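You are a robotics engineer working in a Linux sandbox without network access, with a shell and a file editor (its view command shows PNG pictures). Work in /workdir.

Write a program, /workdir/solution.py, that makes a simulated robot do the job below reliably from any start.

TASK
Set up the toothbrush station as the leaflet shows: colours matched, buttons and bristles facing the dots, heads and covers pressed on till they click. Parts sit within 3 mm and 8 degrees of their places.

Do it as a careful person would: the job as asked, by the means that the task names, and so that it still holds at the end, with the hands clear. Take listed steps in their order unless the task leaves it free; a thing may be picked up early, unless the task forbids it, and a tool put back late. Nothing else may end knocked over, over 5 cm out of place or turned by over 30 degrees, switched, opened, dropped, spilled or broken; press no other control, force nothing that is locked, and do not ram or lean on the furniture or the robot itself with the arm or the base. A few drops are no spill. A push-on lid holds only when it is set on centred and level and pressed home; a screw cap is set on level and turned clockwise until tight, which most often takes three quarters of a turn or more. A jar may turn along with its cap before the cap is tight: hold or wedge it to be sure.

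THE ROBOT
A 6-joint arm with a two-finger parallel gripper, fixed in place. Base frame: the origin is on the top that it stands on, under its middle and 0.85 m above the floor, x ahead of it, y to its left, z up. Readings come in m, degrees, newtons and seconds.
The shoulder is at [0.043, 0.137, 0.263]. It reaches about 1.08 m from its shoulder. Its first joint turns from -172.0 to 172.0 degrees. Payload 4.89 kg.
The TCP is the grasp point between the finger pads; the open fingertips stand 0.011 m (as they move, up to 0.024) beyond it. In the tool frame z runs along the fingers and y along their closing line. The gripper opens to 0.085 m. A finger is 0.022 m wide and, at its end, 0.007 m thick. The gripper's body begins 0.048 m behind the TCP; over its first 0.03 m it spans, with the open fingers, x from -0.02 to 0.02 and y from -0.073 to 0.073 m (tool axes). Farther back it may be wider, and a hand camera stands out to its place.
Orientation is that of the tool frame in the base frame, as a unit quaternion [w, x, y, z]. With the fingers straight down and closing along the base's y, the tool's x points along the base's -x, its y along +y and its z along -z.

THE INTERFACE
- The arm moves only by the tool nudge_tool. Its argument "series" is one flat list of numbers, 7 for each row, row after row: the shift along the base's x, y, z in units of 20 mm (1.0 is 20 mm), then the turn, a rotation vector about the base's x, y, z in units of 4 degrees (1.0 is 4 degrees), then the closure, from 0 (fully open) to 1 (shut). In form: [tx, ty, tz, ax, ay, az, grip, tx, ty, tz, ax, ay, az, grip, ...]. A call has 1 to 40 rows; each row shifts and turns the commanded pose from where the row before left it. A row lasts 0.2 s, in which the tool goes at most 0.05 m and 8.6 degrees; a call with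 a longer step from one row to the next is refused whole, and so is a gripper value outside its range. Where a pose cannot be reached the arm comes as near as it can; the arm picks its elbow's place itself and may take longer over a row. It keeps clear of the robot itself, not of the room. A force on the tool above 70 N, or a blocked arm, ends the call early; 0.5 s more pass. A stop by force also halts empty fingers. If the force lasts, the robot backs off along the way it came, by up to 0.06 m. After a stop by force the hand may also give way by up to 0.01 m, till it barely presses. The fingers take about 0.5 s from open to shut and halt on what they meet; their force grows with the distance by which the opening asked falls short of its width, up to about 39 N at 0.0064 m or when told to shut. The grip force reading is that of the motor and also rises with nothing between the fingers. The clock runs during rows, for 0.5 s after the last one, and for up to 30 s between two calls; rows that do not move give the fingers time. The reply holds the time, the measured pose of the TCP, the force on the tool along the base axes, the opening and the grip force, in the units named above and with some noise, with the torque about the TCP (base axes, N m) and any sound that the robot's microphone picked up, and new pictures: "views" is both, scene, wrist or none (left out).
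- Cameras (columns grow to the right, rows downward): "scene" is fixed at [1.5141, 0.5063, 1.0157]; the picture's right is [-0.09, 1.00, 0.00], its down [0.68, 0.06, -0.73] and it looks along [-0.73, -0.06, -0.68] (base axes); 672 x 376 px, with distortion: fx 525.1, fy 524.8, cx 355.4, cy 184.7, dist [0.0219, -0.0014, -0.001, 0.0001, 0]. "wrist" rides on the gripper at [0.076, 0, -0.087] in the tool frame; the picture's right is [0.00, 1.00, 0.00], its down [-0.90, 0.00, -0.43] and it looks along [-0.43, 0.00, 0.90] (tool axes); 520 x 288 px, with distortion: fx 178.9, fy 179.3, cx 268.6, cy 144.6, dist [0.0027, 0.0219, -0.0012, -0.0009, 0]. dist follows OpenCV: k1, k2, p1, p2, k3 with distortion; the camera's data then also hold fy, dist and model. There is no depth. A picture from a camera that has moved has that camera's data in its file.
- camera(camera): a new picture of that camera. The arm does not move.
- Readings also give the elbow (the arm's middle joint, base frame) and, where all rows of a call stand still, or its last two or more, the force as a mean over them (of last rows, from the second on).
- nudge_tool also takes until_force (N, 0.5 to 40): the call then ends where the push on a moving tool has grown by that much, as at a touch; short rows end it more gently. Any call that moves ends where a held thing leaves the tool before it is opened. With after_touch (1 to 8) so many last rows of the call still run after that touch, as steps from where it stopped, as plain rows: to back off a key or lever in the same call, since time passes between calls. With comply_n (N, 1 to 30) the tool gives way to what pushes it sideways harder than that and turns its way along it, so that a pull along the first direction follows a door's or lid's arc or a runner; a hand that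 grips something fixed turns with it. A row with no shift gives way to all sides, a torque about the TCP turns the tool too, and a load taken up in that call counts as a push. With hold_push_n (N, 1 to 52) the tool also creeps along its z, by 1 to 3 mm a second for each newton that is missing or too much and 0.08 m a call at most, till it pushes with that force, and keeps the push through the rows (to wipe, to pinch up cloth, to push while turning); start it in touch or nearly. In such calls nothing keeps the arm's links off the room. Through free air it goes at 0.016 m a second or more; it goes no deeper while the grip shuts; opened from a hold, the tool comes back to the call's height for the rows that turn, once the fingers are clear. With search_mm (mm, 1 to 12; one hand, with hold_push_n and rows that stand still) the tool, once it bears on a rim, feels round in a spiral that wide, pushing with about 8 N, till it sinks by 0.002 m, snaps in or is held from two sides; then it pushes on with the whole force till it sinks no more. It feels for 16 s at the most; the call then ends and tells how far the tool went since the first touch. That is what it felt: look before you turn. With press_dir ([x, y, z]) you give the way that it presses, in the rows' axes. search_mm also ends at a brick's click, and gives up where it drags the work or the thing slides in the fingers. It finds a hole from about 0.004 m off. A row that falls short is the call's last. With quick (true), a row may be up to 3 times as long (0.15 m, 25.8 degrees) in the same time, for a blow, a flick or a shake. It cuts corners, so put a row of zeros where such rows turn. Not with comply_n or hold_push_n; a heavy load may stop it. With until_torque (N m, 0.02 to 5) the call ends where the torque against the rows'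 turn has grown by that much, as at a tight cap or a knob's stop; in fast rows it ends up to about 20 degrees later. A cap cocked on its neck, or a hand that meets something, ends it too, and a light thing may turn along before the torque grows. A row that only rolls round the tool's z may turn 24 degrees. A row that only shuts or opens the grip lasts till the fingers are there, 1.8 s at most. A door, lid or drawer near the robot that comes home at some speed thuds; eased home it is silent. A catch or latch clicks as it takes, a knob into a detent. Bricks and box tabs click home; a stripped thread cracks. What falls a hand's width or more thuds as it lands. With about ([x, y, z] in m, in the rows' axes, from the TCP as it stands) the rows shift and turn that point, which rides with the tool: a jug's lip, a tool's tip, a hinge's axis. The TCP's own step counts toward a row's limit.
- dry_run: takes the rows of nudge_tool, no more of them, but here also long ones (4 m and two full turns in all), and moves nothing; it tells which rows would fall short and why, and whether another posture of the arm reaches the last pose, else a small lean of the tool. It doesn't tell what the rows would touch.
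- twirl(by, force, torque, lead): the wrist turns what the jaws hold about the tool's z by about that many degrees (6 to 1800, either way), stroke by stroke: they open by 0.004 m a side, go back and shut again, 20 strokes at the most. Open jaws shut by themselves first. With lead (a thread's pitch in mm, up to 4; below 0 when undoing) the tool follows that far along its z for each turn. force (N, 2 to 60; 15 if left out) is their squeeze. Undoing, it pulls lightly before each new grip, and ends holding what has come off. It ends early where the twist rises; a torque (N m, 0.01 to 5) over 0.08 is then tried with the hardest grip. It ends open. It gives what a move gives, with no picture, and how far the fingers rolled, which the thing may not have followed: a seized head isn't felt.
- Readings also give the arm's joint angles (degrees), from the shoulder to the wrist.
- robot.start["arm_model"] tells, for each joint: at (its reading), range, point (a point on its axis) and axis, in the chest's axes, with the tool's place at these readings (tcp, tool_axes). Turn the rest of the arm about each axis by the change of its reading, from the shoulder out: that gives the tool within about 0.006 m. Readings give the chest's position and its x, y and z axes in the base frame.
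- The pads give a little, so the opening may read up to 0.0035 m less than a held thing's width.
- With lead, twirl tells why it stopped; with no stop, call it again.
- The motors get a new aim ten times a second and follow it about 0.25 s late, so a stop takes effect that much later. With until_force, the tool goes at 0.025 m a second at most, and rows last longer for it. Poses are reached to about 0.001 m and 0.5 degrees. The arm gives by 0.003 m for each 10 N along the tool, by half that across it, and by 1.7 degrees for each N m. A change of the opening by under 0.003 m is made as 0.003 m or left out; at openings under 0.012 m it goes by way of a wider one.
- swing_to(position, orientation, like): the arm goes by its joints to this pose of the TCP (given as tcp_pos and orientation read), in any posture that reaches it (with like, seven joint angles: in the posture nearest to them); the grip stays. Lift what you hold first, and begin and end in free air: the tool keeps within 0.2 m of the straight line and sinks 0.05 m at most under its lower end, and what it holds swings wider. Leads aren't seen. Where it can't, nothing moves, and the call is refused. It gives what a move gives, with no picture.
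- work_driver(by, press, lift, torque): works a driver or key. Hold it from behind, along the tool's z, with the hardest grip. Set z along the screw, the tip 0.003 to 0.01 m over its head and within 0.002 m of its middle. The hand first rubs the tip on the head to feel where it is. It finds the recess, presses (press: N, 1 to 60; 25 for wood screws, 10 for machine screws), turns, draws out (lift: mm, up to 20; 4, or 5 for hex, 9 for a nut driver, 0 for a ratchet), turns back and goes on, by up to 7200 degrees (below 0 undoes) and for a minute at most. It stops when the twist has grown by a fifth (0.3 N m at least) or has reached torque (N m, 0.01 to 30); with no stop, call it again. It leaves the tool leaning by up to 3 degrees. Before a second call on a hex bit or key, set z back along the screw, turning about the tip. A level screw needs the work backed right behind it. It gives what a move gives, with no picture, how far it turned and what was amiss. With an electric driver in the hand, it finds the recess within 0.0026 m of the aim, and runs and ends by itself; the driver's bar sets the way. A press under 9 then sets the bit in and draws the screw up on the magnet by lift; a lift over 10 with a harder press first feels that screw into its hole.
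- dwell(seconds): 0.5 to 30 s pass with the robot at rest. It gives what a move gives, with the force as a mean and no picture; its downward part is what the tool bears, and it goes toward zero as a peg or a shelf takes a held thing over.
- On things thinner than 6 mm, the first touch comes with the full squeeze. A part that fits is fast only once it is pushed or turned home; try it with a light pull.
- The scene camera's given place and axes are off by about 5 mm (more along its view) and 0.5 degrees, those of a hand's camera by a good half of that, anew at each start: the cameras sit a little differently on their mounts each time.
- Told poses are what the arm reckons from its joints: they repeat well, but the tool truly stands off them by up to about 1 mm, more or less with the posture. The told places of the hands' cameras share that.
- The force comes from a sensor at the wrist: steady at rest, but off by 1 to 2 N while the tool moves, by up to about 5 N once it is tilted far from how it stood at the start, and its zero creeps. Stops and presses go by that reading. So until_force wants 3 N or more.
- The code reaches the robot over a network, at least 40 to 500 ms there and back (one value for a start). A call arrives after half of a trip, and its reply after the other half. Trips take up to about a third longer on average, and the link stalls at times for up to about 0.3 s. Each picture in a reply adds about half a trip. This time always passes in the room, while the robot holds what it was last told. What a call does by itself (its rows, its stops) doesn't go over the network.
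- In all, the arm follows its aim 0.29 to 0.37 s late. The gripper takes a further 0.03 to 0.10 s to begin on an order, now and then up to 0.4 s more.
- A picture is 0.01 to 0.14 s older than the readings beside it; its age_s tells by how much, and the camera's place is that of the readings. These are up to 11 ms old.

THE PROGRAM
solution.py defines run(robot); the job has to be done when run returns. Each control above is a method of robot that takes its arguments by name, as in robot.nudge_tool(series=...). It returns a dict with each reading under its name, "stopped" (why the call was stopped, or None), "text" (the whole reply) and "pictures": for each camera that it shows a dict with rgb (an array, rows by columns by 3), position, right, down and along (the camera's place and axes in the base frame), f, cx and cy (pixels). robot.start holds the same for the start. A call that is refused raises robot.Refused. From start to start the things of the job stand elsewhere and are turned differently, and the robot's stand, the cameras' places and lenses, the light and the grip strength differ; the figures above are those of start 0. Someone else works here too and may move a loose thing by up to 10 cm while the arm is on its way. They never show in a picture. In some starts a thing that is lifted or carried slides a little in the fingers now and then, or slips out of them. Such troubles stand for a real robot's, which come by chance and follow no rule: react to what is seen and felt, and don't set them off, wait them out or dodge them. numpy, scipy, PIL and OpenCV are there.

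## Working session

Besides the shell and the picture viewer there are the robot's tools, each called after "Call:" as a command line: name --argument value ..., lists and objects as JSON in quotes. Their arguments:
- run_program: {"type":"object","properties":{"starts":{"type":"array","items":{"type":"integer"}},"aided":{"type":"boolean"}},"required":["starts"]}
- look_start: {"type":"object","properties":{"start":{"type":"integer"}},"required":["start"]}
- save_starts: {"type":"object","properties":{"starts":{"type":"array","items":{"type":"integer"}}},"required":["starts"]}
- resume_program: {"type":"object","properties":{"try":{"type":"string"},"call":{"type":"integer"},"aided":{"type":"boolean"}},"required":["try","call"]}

Start 0 reads:
time_s: 0.0
tcp_pos: [0.5538, 0.197, 0.255]
orientation: [0.0, 0.0, 1.0, 0.0]
ft_force: [0.0, 0.0, 0.0]
ft_torque: [0.0, 0.0, 0.0]
finger_gap: 0.0851
finger_force: 0.1
joint angles: [7.1, 9.3, 0.0, 108.9, 118.2, 90.0, 7.2]
elbow: [0.1269, 0.0159, 0.6818]
chest position: [-0.0001, -0.0002, 0.263]
chest axes: [[1.0, 0.0, 0.0], [0.0, 1.0, 0.0], [0.0, 0.0, 1.0]]
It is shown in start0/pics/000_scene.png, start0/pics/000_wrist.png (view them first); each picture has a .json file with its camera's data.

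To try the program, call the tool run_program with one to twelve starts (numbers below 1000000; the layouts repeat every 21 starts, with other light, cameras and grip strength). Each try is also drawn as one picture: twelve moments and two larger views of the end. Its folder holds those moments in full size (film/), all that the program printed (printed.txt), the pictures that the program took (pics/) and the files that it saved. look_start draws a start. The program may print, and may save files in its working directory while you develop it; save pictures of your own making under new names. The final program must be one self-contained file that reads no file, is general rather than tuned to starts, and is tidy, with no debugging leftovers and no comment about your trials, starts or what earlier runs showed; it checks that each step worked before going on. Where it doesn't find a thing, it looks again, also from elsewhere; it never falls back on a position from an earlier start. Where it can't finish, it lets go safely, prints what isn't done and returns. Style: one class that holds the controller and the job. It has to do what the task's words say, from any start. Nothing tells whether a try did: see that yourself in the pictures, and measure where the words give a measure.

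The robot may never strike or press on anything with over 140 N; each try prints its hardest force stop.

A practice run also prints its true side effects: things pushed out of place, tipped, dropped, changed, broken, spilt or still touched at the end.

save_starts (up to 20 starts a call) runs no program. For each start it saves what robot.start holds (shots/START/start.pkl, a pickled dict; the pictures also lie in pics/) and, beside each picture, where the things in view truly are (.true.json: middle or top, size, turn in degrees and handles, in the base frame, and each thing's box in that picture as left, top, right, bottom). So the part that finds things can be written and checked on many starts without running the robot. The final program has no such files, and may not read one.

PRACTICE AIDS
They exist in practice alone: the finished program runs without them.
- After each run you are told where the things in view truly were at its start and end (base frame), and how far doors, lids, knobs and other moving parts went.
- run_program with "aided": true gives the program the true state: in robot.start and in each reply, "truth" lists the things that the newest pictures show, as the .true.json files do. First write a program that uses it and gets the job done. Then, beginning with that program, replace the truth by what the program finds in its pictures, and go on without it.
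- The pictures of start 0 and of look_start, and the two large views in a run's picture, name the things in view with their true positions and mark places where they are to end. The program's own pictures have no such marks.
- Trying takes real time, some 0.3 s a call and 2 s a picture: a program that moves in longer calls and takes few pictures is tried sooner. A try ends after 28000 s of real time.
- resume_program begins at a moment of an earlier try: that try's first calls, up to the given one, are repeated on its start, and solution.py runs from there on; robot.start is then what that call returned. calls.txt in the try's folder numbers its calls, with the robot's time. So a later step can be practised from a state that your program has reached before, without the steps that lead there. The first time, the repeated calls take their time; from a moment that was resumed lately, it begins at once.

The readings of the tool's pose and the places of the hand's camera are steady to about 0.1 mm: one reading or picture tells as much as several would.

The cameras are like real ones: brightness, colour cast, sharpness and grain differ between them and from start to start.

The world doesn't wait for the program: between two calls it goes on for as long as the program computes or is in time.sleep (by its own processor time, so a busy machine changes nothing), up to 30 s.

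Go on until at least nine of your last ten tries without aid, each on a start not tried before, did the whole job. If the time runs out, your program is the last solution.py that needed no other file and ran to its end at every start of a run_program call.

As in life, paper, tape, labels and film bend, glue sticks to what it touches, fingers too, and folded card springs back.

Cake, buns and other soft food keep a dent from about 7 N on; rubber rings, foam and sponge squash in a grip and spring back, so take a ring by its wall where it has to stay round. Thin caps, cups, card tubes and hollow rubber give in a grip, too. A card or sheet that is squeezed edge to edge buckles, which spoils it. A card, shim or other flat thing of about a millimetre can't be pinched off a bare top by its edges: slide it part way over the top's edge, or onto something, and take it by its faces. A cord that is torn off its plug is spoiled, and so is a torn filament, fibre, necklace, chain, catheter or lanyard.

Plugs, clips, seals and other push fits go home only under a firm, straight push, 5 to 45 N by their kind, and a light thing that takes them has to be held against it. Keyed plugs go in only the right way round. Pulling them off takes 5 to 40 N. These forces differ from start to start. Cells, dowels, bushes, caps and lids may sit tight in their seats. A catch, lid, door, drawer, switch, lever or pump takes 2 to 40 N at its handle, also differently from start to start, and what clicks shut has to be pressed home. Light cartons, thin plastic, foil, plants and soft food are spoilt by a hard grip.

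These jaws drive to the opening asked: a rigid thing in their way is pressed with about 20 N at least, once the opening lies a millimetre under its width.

```bash
cd /workdir; ls -laR . | head -50; cat start0/pics/*.json; nproc; free -g; python3 -V
```

```text
.:
total 16
drwxr-xr-x  4 agent agent 4096 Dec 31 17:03 .
drwxr-xr-x 22 root  root  4096 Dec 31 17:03 ..
drwxr-xr-x  2 agent agent 4096 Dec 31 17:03 pics
drwxr-xr-x  3 agent agent 4096 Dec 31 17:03 start0

./pics:
total 8
drwxr-xr-x 2 agent agent 4096 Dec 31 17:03 .
drwxr-xr-x 4 agent agent 4096 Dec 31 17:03 ..

./start0:
total 12
drwxr-xr-x 3 agent agent 4096 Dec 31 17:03 .
drwxr-xr-x 4 agent agent 4096 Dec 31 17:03 ..
drwxr-xr-x 2 agent agent 4096 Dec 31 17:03 pics

./start0/pics:
total 680
drwxr-xr-x 2 agent agent   4096 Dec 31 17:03 .
drwxr-xr-x 3 agent agent   4096 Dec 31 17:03 ..
-rw-r--r-- 1 agent agent    275 Jan  1  1970 000_scene.json
-rw-r--r-- 1 agent agent 424608 Jan  1  1970 000_scene.png
-rw-r--r-- 1 agent agent    272 Jan  1  1970 000_wrist.json
-rw-r--r-- 1 agent agent 253040 Jan  1  1970 000_wrist.png
{"position": [1.5141, 0.5063, 1.0157], "right": [-0.0853, 0.9964, 0.0], "down": [0.6774, 0.058, -0.7334], "along": [-0.7307, -0.0626, -0.6798], "f": 525.1, "cx": 355.4, "cy": 184.7, "fy": 524.8, "dist": [0.0219, -0.0014, -0.001, 0.0001, 0], "model": "radial", "age_s": 0.065}{"position": [0.4777, 0.1966, 0.3418], "right": [-0.0003, 1.0, 0.0001], "down": [0.903, 0.0003, 0.4298], "along": [0.4298, 0.0002, -0.903], "f": 178.9, "cx": 268.6, "cy": 144.6, "fy": 179.3, "dist": [0.0027, 0.0219, -0.0012, -0.0009, 0], "model": "radial", "age_s": 0.032}2
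               total        used        free      shared  buff/cache   available
Mem:               3           0           3           0           0           3
Swap:              0           0           0
Python 3.13.15
```

View /workdir/start0/pics/000_scene.png

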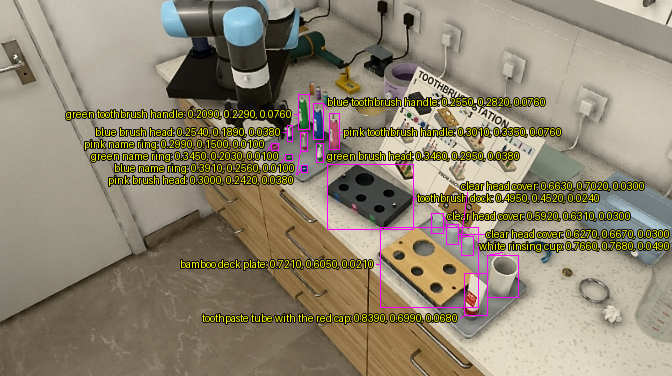

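View /workdir/start0/pics/000_wrist.png

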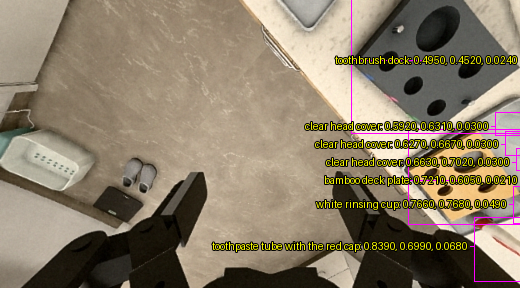

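Call:
save_starts --starts '[0,1,2,3,4,5,6,7,8,9,10,11,12,13,14,15,16,17,18,19]'

```text
shots/0: start.pkl, pics/000_scene.true.json, pics/000_wrist.true.json
shots/1: start.pkl, pics/000_scene.true.json, pics/000_wrist.true.json
shots/2: start.pkl, pics/000_scene.true.json, pics/000_wrist.true.json
shots/3: start.pkl, pics/000_scene.true.json, pics/000_wrist.true.json
shots/4: start.pkl, pics/000_scene.true.json, pics/000_wrist.true.json
shots/5: start.pkl, pics/000_scene.true.json, pics/000_wrist.true.json
shots/6: start.pkl, pics/000_scene.true.json, pics/000_wrist.true.json
shots/7: start.pkl, pics/000_scene.true.json, pics/000_wrist.true.json
shots/8: start.pkl, pics/000_scene.true.json, pics/000_wrist.true.json
shots/9: start.pkl, pics/000_scene.true.json, pics/000_wrist.true.json
shots/10: start.pkl, pics/000_scene.true.json, pics/000_wrist.true.json
shots/11: start.pkl, pics/000_scene.true.json, pics/000_wrist.true.json
shots/12: start.pkl, pics/000_scene.true.json, pics/000_wrist.true.json
shots/13: start.pkl, pics/000_scene.true.json, pics/000_wrist.true.json
shots/14: start.pkl, pics/000_scene.true.json, pics/000_wrist.true.json
shots/15: start.pkl, pics/000_scene.true.json, pics/000_wrist.true.json
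shots/16: start.pkl, pics/000_scene.true.json, pics/000_wrist.true.json
shots/17: start.pkl, pics/000_scene.true.json, pics/000_wrist.true.json
shots/18: start.pkl, pics/000_scene.true.json, pics/000_wrist.true.json
shots/19: start.pkl, pics/000_scene.true.json, pics/000_wrist.true.json
```

Call:
look_start --start 1

```text
time_s: 0.0
tcp_pos: [0.4922, 0.0015, 0.2775]
orientation: [0.0, 0.0, 1.0, 0.0]
ft_force: [0.0, 0.0, 0.0]
ft_torque: [0.0, 0.0, 0.0]
finger_gap: 0.0852
finger_force: 0.0
joint angles: [-17.8, -6.0, 0.0, 121.1, 115.1, 90.0, -17.8]
elbow: [0.0199, 0.0201, 0.686]
chest position: [0.0001, 0.0001, 0.263]
chest axes: [[1.0, 0.0, 0.0], [0.0, 1.0, 0.0], [0.0, 0.0, 1.0]]
pictures: runs/002_start1/pics/000_scene.png, runs/002_start1/pics/000_wrist.png
```

```bash
cd /workdir; ls -R shots/0 runs; cat shots/0/pics/000_scene.true.json; echo; cat shots/0/pics/000_wrist.true.json; echo; python3 -c "
import pickle
d=pickle.load(open('shots/0/start.pkl','rb'))
for k,v in d.items():
    if k=='pictures':
        for c,p in v.items(): print(c,{a:(b if a!='rgb' else b.shape) for a,b in p.items()})
    else: print(k,v)
"; pip list 2>/dev/null
```

```text
runs:
002_start1

runs/002_start1:
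pics

runs/002_start1/pics:
000_scene.json
000_scene.png
000_wrist.json
000_wrist.png

shots/0:
pics
start.pkl

shots/0/pics:
000_scene.json
000_scene.png
000_scene.true.json
000_wrist.json
000_wrist.png
000_wrist.true.json
{"time_s": 0.0, "things": [{"name": "toothbrush dock", "centre": [0.495, 0.452, 0.024], "size": [0.2, 0.125, 0.047], "yaw": 54.0, "tilt": 0, "foot_top_z": [0.0, 0.047], "box": [327, 164, 413, 229]}, {"name": "bamboo deck plate", "centre": [0.721, 0.605, 0.021], "size": [0.2, 0.125, 0.006], "yaw": 45.0, "tilt": 0, "foot_top_z": [0.018, 0.024], "box": [380, 227, 478, 307]}, {"name": "blue toothbrush handle", "centre": [0.255, 0.282, 0.076], "size": [0.027, 0.027, 0.139], "yaw": 49.0, "tilt": 0, "foot_top_z": [0.006, 0.145], "box": [313, 103, 323, 139]}, {"name": "blue name ring", "centre": [0.391, 0.256, 0.01], "size": [0.02, 0.019, 0.008], "yaw": 49.0, "tilt": 0, "foot_top_z": [0.006, 0.014], "box": [301, 165, 307, 172]}, {"name": "pink toothbrush handle", "centre": [0.301, 0.335, 0.076], "size": [0.027, 0.027, 0.139], "yaw": 49.0, "tilt": 0, "foot_top_z": [0.006, 0.145], "box": [329, 113, 339, 149]}, {"name": "pink name ring", "centre": [0.299, 0.15, 0.01], "size": [0.02, 0.019, 0.008], "yaw": 49.0, "tilt": 0, "foot_top_z": [0.006, 0.014], "box": [271, 143, 278, 150]}, {"name": "green toothbrush handle", "centre": [0.209, 0.229, 0.076], "size": [0.027, 0.027, 0.139], "yaw": 49.0, "tilt": 0, "foot_top_z": [0.006, 0.145], "box": [298, 94, 309, 129]}, {"name": "green name ring", "centre": [0.345, 0.203, 0.01], "size": [0.02, 0.019, 0.008], "yaw": 49.0, "tilt": 0, "foot_top_z": [0.006, 0.014], "box": [285, 154, 292, 160]}, {"name": "white rinsing cup", "centre": [0.766, 0.768, 0.049], "size": [0.057, 0.057, 0.085], "yaw": 45.0, "tilt": 0, "foot_top_z": [0.006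, 0.091], "box": [487, 255, 518, 297]}, {"name": "toothpaste tube with the red cap", "centre": [0.839, 0.699, 0.068], "size": [0.043, 0.029, 0.124], "yaw": 45.0, "tilt": 0, "foot_top_z": [0.006, 0.13], "box": [464, 273, 487, 315]}, {"name": "blue brush head", "centre": [0.254, 0.189, 0.038], "size": [0.014, 0.014, 0.064], "yaw": 49.0, "tilt": 0, "foot_top_z": [0.006, 0.07], "box": [287, 125, 292, 141]}, {"name": "clear head cover", "centre": [0.592, 0.631, 0.03], "size": [0.026, 0.026, 0.047], "yaw": 45.0, "tilt": 0, "foot_top_z": [0.006, 0.053], "box": [431, 213, 443, 233]}, {"name": "pink brush head", "centre": [0.3, 0.242, 0.038], "size": [0.014, 0.014, 0.064], "yaw": 49.0, "tilt": 0, "foot_top_z": [0.006, 0.07], "box": [300, 132, 307, 151]}, {"name": "clear head cover", "centre": [0.627, 0.667, 0.03], "size": [0.026, 0.026, 0.047], "yaw": 45.0, "tilt": 0, "foot_top_z": [0.006, 0.053], "box": [446, 224, 458, 244]}, {"name": "green brush head", "centre": [0.346, 0.295, 0.038], "size": [0.014, 0.014, 0.064], "yaw": 49.0, "tilt": 0, "foot_top_z": [0.006, 0.07], "box": [316, 143, 323, 162]}, {"name": "clear head cover", "centre": [0.663, 0.702, 0.03], "size": [0.026, 0.026, 0.047], "yaw": 45.0, "tilt": 0, "foot_top_z": [0.006, 0.053], "box": [461, 236, 473, 255]}]}
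{"time_s": 0.0, "things": [{"name": "toothbrush dock", "centre": [0.495, 0.452, 0.024], "size": [0.2, 0.125, 0.047], "yaw": 54.0, "tilt": 0, "foot_top_z": [0.0, 0.047], "box": [351, -18, 531, 133]}, {"name": "bamboo deck plate", "centre": [0.721, 0.605, 0.021], "size": [0.2, 0.125, 0.006], "yaw": 45.0, "tilt": 0, "foot_top_z": [0.018, 0.024], "box": [408, 129, 522, 224]}, {"name": "blue toothbrush handle", "centre": [0.255, 0.282, 0.076], "size": [0.027, 0.027, 0.139], "yaw": 49.0, "tilt": 0, "foot_top_z": [0.006, 0.145]}, {"name": "blue name ring", "centre": [0.391, 0.256, 0.01], "size": [0.02, 0.019, 0.008], "yaw": 49.0, "tilt": 0, "foot_top_z": [0.006, 0.014]}, {"name": "pink toothbrush handle", "centre": [0.301, 0.335, 0.076], "size": [0.027, 0.027, 0.139], "yaw": 49.0, "tilt": 0, "foot_top_z": [0.006, 0.145]}, {"name": "pink name ring", "centre": [0.299, 0.15, 0.01], "size": [0.02, 0.019, 0.008], "yaw": 49.0, "tilt": 0, "foot_top_z": [0.006, 0.014]}, {"name": "green toothbrush handle", "centre": [0.209, 0.229, 0.076], "size": [0.027, 0.027, 0.139], "yaw": 49.0, "tilt": 0, "foot_top_z": [0.006, 0.145]}, {"name": "green name ring", "centre": [0.345, 0.203, 0.01], "size": [0.02, 0.019, 0.008], "yaw": 49.0, "tilt": 0, "foot_top_z": [0.006, 0.014]}, {"name": "white rinsing cup", "centre": [0.766, 0.768, 0.049], "size": [0.057, 0.057, 0.085], "yaw": 45.0, "tilt": 0, "foot_top_z": [0.006, 0.091], "box": [513, 186, 555, 223]}, {"name": "toothpaste tube with the red cap", "centre": [0.839, 0.699, 0.068], "size": [0.043, 0.029, 0.124], "yaw": 45.0, "tilt": 0, "foot_top_z": [0.006, 0.13], "box": [474, 217, 563, 281]}, {"name": "blue brush head", "centre": [0.254, 0.189, 0.038], "size": [0.014, 0.014, 0.064], "yaw": 49.0, "tilt": 0, "foot_top_z": [0.006, 0.07]}, {"name": "clear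 head cover", "centre": [0.592, 0.631, 0.03], "size": [0.026, 0.026, 0.047], "yaw": 45.0, "tilt": 0, "foot_top_z": [0.006, 0.053], "box": [495, 112, 552, 135]}, {"name": "pink brush head", "centre": [0.3, 0.242, 0.038], "size": [0.014, 0.014, 0.064], "yaw": 49.0, "tilt": 0, "foot_top_z": [0.006, 0.07]}, {"name": "clear head cover", "centre": [0.627, 0.667, 0.03], "size": [0.026, 0.026, 0.047], "yaw": 45.0, "tilt": 0, "foot_top_z": [0.006, 0.053], "box": [505, 131, 551, 155]}, {"name": "green brush head", "centre": [0.346, 0.295, 0.038], "size": [0.014, 0.014, 0.064], "yaw": 49.0, "tilt": 0, "foot_top_z": [0.006, 0.07]}, {"name": "clear head cover", "centre": [0.663, 0.702, 0.03], "size": [0.026, 0.026, 0.047], "yaw": 45.0, "tilt": 0, "foot_top_z": [0.006, 0.053], "box": [516, 148, 552, 170]}]}
stopped None
text time_s: 0.0
tcp_pos: [0.5538, 0.197, 0.255]
orientation: [0.0, 0.0, 1.0, 0.0]
ft_force: [0.0, 0.0, 0.0]
ft_torque: [0.0, 0.0, 0.0]
finger_gap: 0.0851
finger_force: 0.1
joint angles: [7.1, 9.3, 0.0, 108.9, 118.2, 90.0, 7.2]
elbow: [0.1269, 0.0159, 0.6818]
chest position: [-0.0001, -0.0002, 0.263]
chest axes: [[1.0, 0.0, 0.0], [0.0, 1.0, 0.0], [0.0, 0.0, 1.0]]
time_s 0.0
tcp_pos [0.5538, 0.197, 0.255]
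orientation [0.0, 0.0, 1.0, 0.0]
ft_force [0.0, 0.0, 0.0]
ft_torque [0.0, 0.0, 0.0]
finger_gap 0.0851
finger_force 0.1
joint angles [7.1, 9.3, 0.0, 108.9, 118.2, 90.0, 7.2]
elbow [0.1269, 0.0159, 0.6818]
chest position [-0.0001, -0.0002, 0.263]
chest axes [[1.0, 0.0, 0.0], [0.0, 1.0, 0.0], [0.0, 0.0, 1.0]]
scene {'position': array([1.5141, 0.5063, 1.0157]), 'right': array([-0.0853,  0.9964,  0.    ]), 'down': array([ 0.6774,  0.058 , -0.7334]), 'along': array([-0.7307, -0.0626, -0.6798]), 'f': 525.1, 'cx': 355.4, 'cy': 184.7, 'fy': 524.8, 'dist': array([ 0.0219, -0.0014, -0.001 ,  0.0001,  0.    ]), 'model': 'radial', 'age_s': 0.065, 'rgb': (376, 672, 3)}
wrist {'position': array([0.4777, 0.1966, 0.3418]), 'right': array([-3.e-04,  1.e+00,  1.e-04]), 'down': array([9.030e-01, 3.000e-04, 4.298e-01]), 'along': array([ 4.298e-01,  2.000e-04, -9.030e-01]), 'f': 178.9, 'cx': 268.6, 'cy': 144.6, 'fy': 179.3, 'dist': array([ 0.0027,  0.0219, -0.0012, -0.0009,  0.    ]), 'model': 'radial', 'age_s': 0.032, 'rgb': (288, 520, 3)}
arm_model {'at': [7.14, 9.33, 0.0, 108.89, 118.24, 89.99, 7.16], 'range': [[-170.0, 170.0], [-95.0, 112.0], [0.0, 0.0], [2.0, 164.0], [-66.0, 273.0], [-170.0, 170.0], [-175.0, 175.0]], 'point': [[0.06, 0.0, 0.0], [0.0428, 0.1369, 0.0], [0.0428, 0.1369, 0.0], [0.1275, 0.0155, 0.4194], [0.4702, 0.0585, 0.2341], [0.4544, 0.1845, 0.2341], [0.5537, 0.1969, 0.1341]], 'axis': [[0.0, 0.0, 1.0], [-0.1243, 0.9922, 0.0], [0.0, 0.0, 0.0], [-0.1243, 0.9922, 0.0], [0.1243, -0.9922, 0.0], [-0.9922, -0.1243, -0.0003], [0.0003, 0.0002, -1.0]], 'slides': [False, False, False, False, False, False, False], 'tcp': [0.5537, 0.1969, -0.008], 'tool_axes': [[-1.0, 0.0004, -0.0003], [0.0004, 1.0, 0.0002], [0.0003, 0.0002, -1.0]]}
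```

View /workdir/runs/002_start1/pics/000_scene.png

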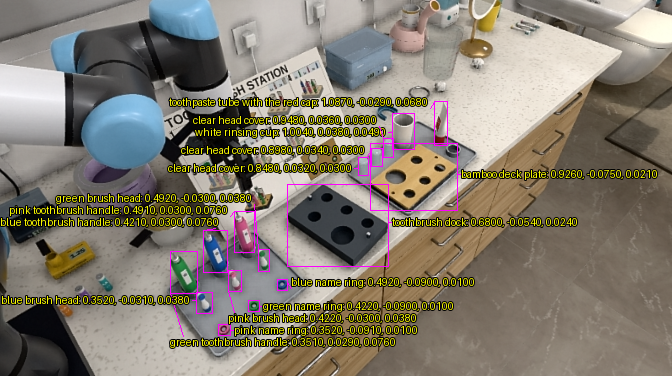

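```bash
cd /workdir; mkdir -p tmp; pip list 2>/dev/null; python3 -c "
import pickle,json,cv2,numpy as np
for s in range(20):
    d=pickle.load(open(f'shots/{s}/start.pkl','rb'))
    t=json.load(open(f'shots/{s}/pics/000_scene.true.json'))['things']
    print(s,d['tcp_pos'],d['orientation'],d['pictures']['scene']['position'],d['pictures']['scene']['f'],d['pictures']['wrist']['f'],d['pictures']['wrist']['rgb'].shape,d['pictures']['scene']['rgb'].shape)
    for o in t: print('    ',o['name'],o['centre'],o['size'],o['yaw'])
" > tmp/layouts.txt; head -120 tmp/layouts.txt
python3 -c "
import pickle,cv2,numpy as np
ims=[pickle.load(open(f'shots/{s}/start.pkl','rb'))['pictures']['scene']['rgb'][:,:,::-1] for s in range(20)]
for k in range(0,20,6):
    L=ims[k:k+6]
    while len(L)<6: L.append(np.zeros_like(ims[0]))
    cv2.imwrite(f'tmp/sheet{k//6}.png',np.vstack([np.hstack(L[i:i+2]) for i in (0,2,4)]))
cv2.imwrite('tmp/s0.png',cv2.resize(ims[0][50:340,250:560],None,fx=4,fy=4,interpolation=cv2.INTER_CUBIC))
"
```

```text
0 [0.5538, 0.197, 0.255] [0.0, 0.0, 1.0, 0.0] [1.5141 0.5063 1.0157] 525.1 178.9 (288, 520, 3) (376, 672, 3)
     toothbrush dock [0.495, 0.452, 0.024] [0.2, 0.125, 0.047] 54.0
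     bamboo deck plate [0.721, 0.605, 0.021] [0.2, 0.125, 0.006] 45.0
     blue toothbrush handle [0.255, 0.282, 0.076] [0.027, 0.027, 0.139] 49.0
     blue name ring [0.391, 0.256, 0.01] [0.02, 0.019, 0.008] 49.0
     pink toothbrush handle [0.301, 0.335, 0.076] [0.027, 0.027, 0.139] 49.0
     pink name ring [0.299, 0.15, 0.01] [0.02, 0.019, 0.008] 49.0
     green toothbrush handle [0.209, 0.229, 0.076] [0.027, 0.027, 0.139] 49.0
     green name ring [0.345, 0.203, 0.01] [0.02, 0.019, 0.008] 49.0
     white rinsing cup [0.766, 0.768, 0.049] [0.057, 0.057, 0.085] 45.0
     toothpaste tube with the red cap [0.839, 0.699, 0.068] [0.043, 0.029, 0.124] 45.0
     blue brush head [0.254, 0.189, 0.038] [0.014, 0.014, 0.064] 49.0
     clear head cover [0.592, 0.631, 0.03] [0.026, 0.026, 0.047] 45.0
     pink brush head [0.3, 0.242, 0.038] [0.014, 0.014, 0.064] 49.0
     clear head cover [0.627, 0.667, 0.03] [0.026, 0.026, 0.047] 45.0
     green brush head [0.346, 0.295, 0.038] [0.014, 0.014, 0.064] 49.0
     clear head cover [0.663, 0.702, 0.03] [0.026, 0.026, 0.047] 45.0
1 [0.4922, 0.0015, 0.2775] [0.0, 0.0, 1.0, 0.0] [ 0.2736 -0.5406  0.8093] 436.5 178.9 (288, 520, 3) (376, 672, 3)
     toothbrush dock [0.68, -0.054, 0.024] [0.2, 0.125, 0.047] 97.0
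     bamboo deck plate [0.926, -0.075, 0.021] [0.2, 0.125, 0.006] 2.0
     blue toothbrush handle [0.421, 0.03, 0.076] [0.027, 0.027, 0.139] 0.0
     blue name ring [0.492, -0.09, 0.01] [0.02, 0.019, 0.008] 0.0
     pink toothbrush handle [0.491, 0.03, 0.076] [0.027, 0.027, 0.139] 0.0
     pink name ring [0.352, -0.091, 0.01] [0.02, 0.019, 0.008] 0.0
     green toothbrush handle [0.351, 0.029, 0.076] [0.027, 0.027, 0.139] 0.0
     green name ring [0.422, -0.09, 0.01] [0.02, 0.019, 0.008] 0.0
     white rinsing cup [1.004, 0.038, 0.049] [0.057, 0.057, 0.085] -174.0
     toothpaste tube with the red cap [1.087, -0.029, 0.068] [0.043, 0.029, 0.124] -127.0
     blue brush head [0.352, -0.031, 0.038] [0.014, 0.014, 0.064] 0.0
     clear head cover [0.848, 0.032, 0.03] [0.026, 0.026, 0.047] 2.0
     pink brush head [0.422, -0.03, 0.038] [0.014, 0.014, 0.064] 0.0
     clear head cover [0.898, 0.034, 0.03] [0.026, 0.026, 0.047] 2.0
     green brush head [0.492, -0.03, 0.038] [0.014, 0.014, 0.064] 0.0
     clear head cover [0.948, 0.036, 0.03] [0.026, 0.026, 0.047] 2.0
2 [0.587, 0.0466, 0.293] [0.0, 0.0, 1.0, 0.0] [ 0.2404 -0.4766  0.8483] 399.6 178.9 (288, 520, 3) (376, 672, 3)
     toothbrush dock [0.691, -0.073, 0.024] [0.2, 0.125, 0.047] -161.0
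     bamboo deck plate [0.942, -0.064, 0.021] [0.2, 0.125, 0.006] -2.0
     blue toothbrush handle [0.398, 0.019, 0.076] [0.027, 0.027, 0.139] 1.0
     blue name ring [0.47, -0.1, 0.01] [0.02, 0.019, 0.008] 1.0
     pink toothbrush handle [0.468, 0.02, 0.076] [0.027, 0.027, 0.139] 1.0
     pink name ring [0.33, -0.102, 0.01] [0.02, 0.019, 0.008] 1.0
     green toothbrush handle [0.328, 0.018, 0.076] [0.027, 0.027, 0.139] 1.0
     green name ring [0.4, -0.101, 0.01] [0.02, 0.019, 0.008] 1.0
     white rinsing cup [1.092, 0.015, 0.049] [0.057, 0.057, 0.085] -2.0
     toothpaste tube with the red cap [1.092, -0.085, 0.068] [0.043, 0.029, 0.124] -2.0
     blue brush head [0.329, -0.042, 0.038] [0.014, 0.014, 0.064] 1.0
     clear head cover [0.855, 0.043, 0.019] [0.026, 0.026, 0.047] -91.0
     pink brush head [0.399, -0.041, 0.038] [0.014, 0.014, 0.064] 1.0
     clear head cover [1.017, 0.047, 0.019] [0.026, 0.026, 0.047] 171.0
     green brush head [0.469, -0.04, 0.038] [0.014, 0.014, 0.064] 1.0
     clear head cover [0.973, 0.045, 0.03] [0.026, 0.026, 0.047] -2.0
3 [0.5851, 0.2422, 0.2542] [0.0, 0.0, 1.0, 0.0] [ 0.3947 -0.3269  0.6359] 525.1 178.9 (288, 520, 3) (376, 672, 3)
     toothbrush dock [0.464, 0.427, 0.024] [0.2, 0.125, 0.047] 34.0
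     bamboo deck plate [0.682, 0.579, 0.021] [0.2, 0.125, 0.006] 48.0
     blue toothbrush handle [0.26, 0.279, 0.076] [0.027, 0.027, 0.139] 45.0
     blue name ring [0.394, 0.243, 0.01] [0.02, 0.019, 0.008] 45.0
     pink toothbrush handle [0.31, 0.328, 0.076] [0.027, 0.027, 0.139] 45.0
     pink name ring [0.295, 0.144, 0.01] [0.02, 0.019, 0.008] 45.0
     green toothbrush handle [0.21, 0.23, 0.076] [0.027, 0.027, 0.139] 45.0
     green name ring [0.345, 0.194, 0.01] [0.02, 0.019, 0.008] 45.0
     white rinsing cup [0.718, 0.744, 0.049] [0.057, 0.057, 0.085] 48.0
     toothpaste tube with the red cap [0.585, 0.628, 0.068] [0.043, 0.029, 0.124] 83.0
     blue brush head [0.253, 0.187, 0.038] [0.014, 0.014, 0.064] 45.0
     clear head cover [0.547, 0.587, 0.019] [0.026, 0.026, 0.047] -56.0
     pink brush head [0.302, 0.236, 0.038] [0.014, 0.014, 0.064] 45.0
     clear head cover [0.62, 0.675, 0.019] [0.026, 0.026, 0.047] 96.0
     green brush head [0.352, 0.286, 0.038] [0.014, 0.014, 0.064] 45.0
     clear head cover [0.621, 0.757, 0.013] [0.026, 0.026, 0.047] 40.0
4 [0.3514, -0.3563, 0.326] [0.0, -0.001, 1.0, -0.001] [-0.2721 -0.4648  0.704 ] 437.7 178.9 (288, 520, 3) (376, 672, 3)
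     toothbrush dock [0.489, -0.492, 0.024] [0.2, 0.125, 0.047] -38.0
     bamboo deck plate [0.659, -0.668, 0.021] [0.2, 0.125, 0.006] -45.0
     blue toothbrush handle [0.323, -0.219, 0.076] [0.027, 0.027, 0.139] -41.0
     blue name ring [0.296, -0.355, 0.01] [0.02, 0.019, 0.008] -41.0
     pink toothbrush handle [0.375, -0.265, 0.076] [0.027, 0.027, 0.139] -41.0
     pink name ring [0.191, -0.263, 0.01] [0.02, 0.019, 0.008] -41.0
     green toothbrush handle [0.27, -0.173, 0.076] [0.027, 0.027, 0.139] -41.0
     green name ring [0.243, -0.309, 0.01] [0.02, 0.019, 0.008] -41.0
     white rinsing cup [0.822, -0.713, 0.049] [0.057, 0.057, 0.085] -45.0
     toothpaste tube with the red cap [0.753, -0.785, 0.068] [0.043, 0.029, 0.124] -45.0
     blue brush head [0.23, -0.218, 0.038] [0.014, 0.014, 0.064] -41.0
     clear head cover [0.685, -0.539, 0.03] [0.026, 0.026, 0.047] -45.0
     pink brush head [0.283, -0.264, 0.038] [0.014, 0.014, 0.064] -41.0
     clear head cover [0.707, -0.576, 0.019] [0.026, 0.026, 0.047] 103.0
     green brush head [0.335, -0.311, 0.038] [0.014, 0.014, 0.064] -41.0
     clear head cover [0.755, -0.609, 0.03] [0.026, 0.026, 0.047] -45.0
5 [0.1743, -0.5206, 0.2567] [0.0, 0.0, 1.0, 0.0] [ 0.6149 -1.2967  0.6785] 480.1 178.9 (288, 520, 3) (376, 672, 3)
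     toothbrush dock [0.457, -0.538, 0.024] [0.2, 0.125, 0.047] -55.0
     bamboo deck plate [0.623, -0.703, 0.021] [0.2, 0.125, 0.006] -45.0
     blue toothbrush handle [0.317, -0.285, 0.076] [0.027, 0.027, 0.139] -42.0
     blue name ring [0.29, -0.421, 0.01] [0.02, 0.019, 0.008] -42.0
     pink toothbrush handle [0.37, -0.331, 0.076] [0.027, 0.027, 0.139] -42.0
     pink name ring [0.185, -0.328, 0.01] [0.02, 0.019, 0.008] -42.0
     green toothbrush handle [0.265, -0.238, 0.076] [0.027, 0.027, 0.139] -42.0
     green name ring [0.238, -0.375, 0.01] [0.02, 0.019, 0.008] -42.0
     white rinsing cup [0.786, -0.748, 0.049] [0.057, 0.057, 0.085] -45.0
     toothpaste tube with the red cap [0.718, -0.821, 0.068] [0.043, 0.029, 0.124] -45.0
     blue brush head [0.225, -0.283, 0.038] [0.014, 0.014, 0.064] -42.0
     clear head cover [0.649, -0.574, 0.03] [0.026, 0.026, 0.047] -45.0
     pink brush head [0.277, -0.33, 0.038] [0.014, 0.014, 0.064] -42.0
     clear head cover [0.744, -0.694, 0.019] [0.026, 0.026, 0.047] -122.0
     green brush head [0.33, -0.376, 0.038] [0.014, 0.014, 0.064] -42.0
     clear head cover [0.708, -0.624, 0.019] [0.026, 0.026, 0.047] 126.0
6 [0.3512, -0.2611, 0.335] [0.0, 0.0, 1.0, 0.0] [ 1.3412 -0.5586  0.7152] 524.5 178.9 (288, 520, 3) (376, 672, 3)
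     toothbrush dock [0.665, -0.05, 0.024] [0.2, 0.125, 0.047] -134.0
     bamboo deck plate [0.925, -0.064, 0.021] [0.2, 0.125, 0.006] 0.0
     blue toothbrush handle [0.406, 0.028, 0.076] [0.027, 0.027, 0.139] 0.0
     blue name ring [0.476, -0.092, 0.01] [0.02, 0.019, 0.008] 0.0
     pink toothbrush handle [0.476, 0.028, 0.076] [0.027, 0.027, 0.139] 0.0
     pink name ring [0.336, -0.093, 0.01] [0.02, 0.019, 0.008] 0.0
     green toothbrush handle [0.336, 0.027, 0.076] [0.027, 0.027, 0.139] 0.0
     green name ring [0.406, -0.092, 0.01] [0.02, 0.019, 0.008] 0.0
     white rinsing cup [1.071, 0.021, 0.049] [0.057, 0.057, 0.085] 0.0
     toothpaste tube with the red cap [1.075, -0.079, 0.068] [0.043, 0.029, 0.124] 0.0
     blue brush head [0.336, -0.033, 0.038] [0.014, 0.014, 0.064] 0.0
     clear head cover [0.851, 0.045, 0.03] [0.026, 0.026, 0.047] 0.0
     pink brush head [0.406, -0.033, 0.038] [0.014, 0.014, 0.064] 0.0
     clear head cover [1.107, 0.095, 0.013] [0.026, 0.026, 0.047] 177.0
     green brush head [0.476, -0.032, 0.038] [0.014, 0.014, 0.064] 0.0
     clear head cover [0.948, 0.103, 0.013] [0.026, 0.026, 0.047] 91.0
7 [0.2152, -0.6099, 0.3406] [0.0, 0.0, 1.0, 0.0] [ 0.7306 -1.1436  0.7501] 418.0 178.9 (288, 520, 3) (376, 672, 3)
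```

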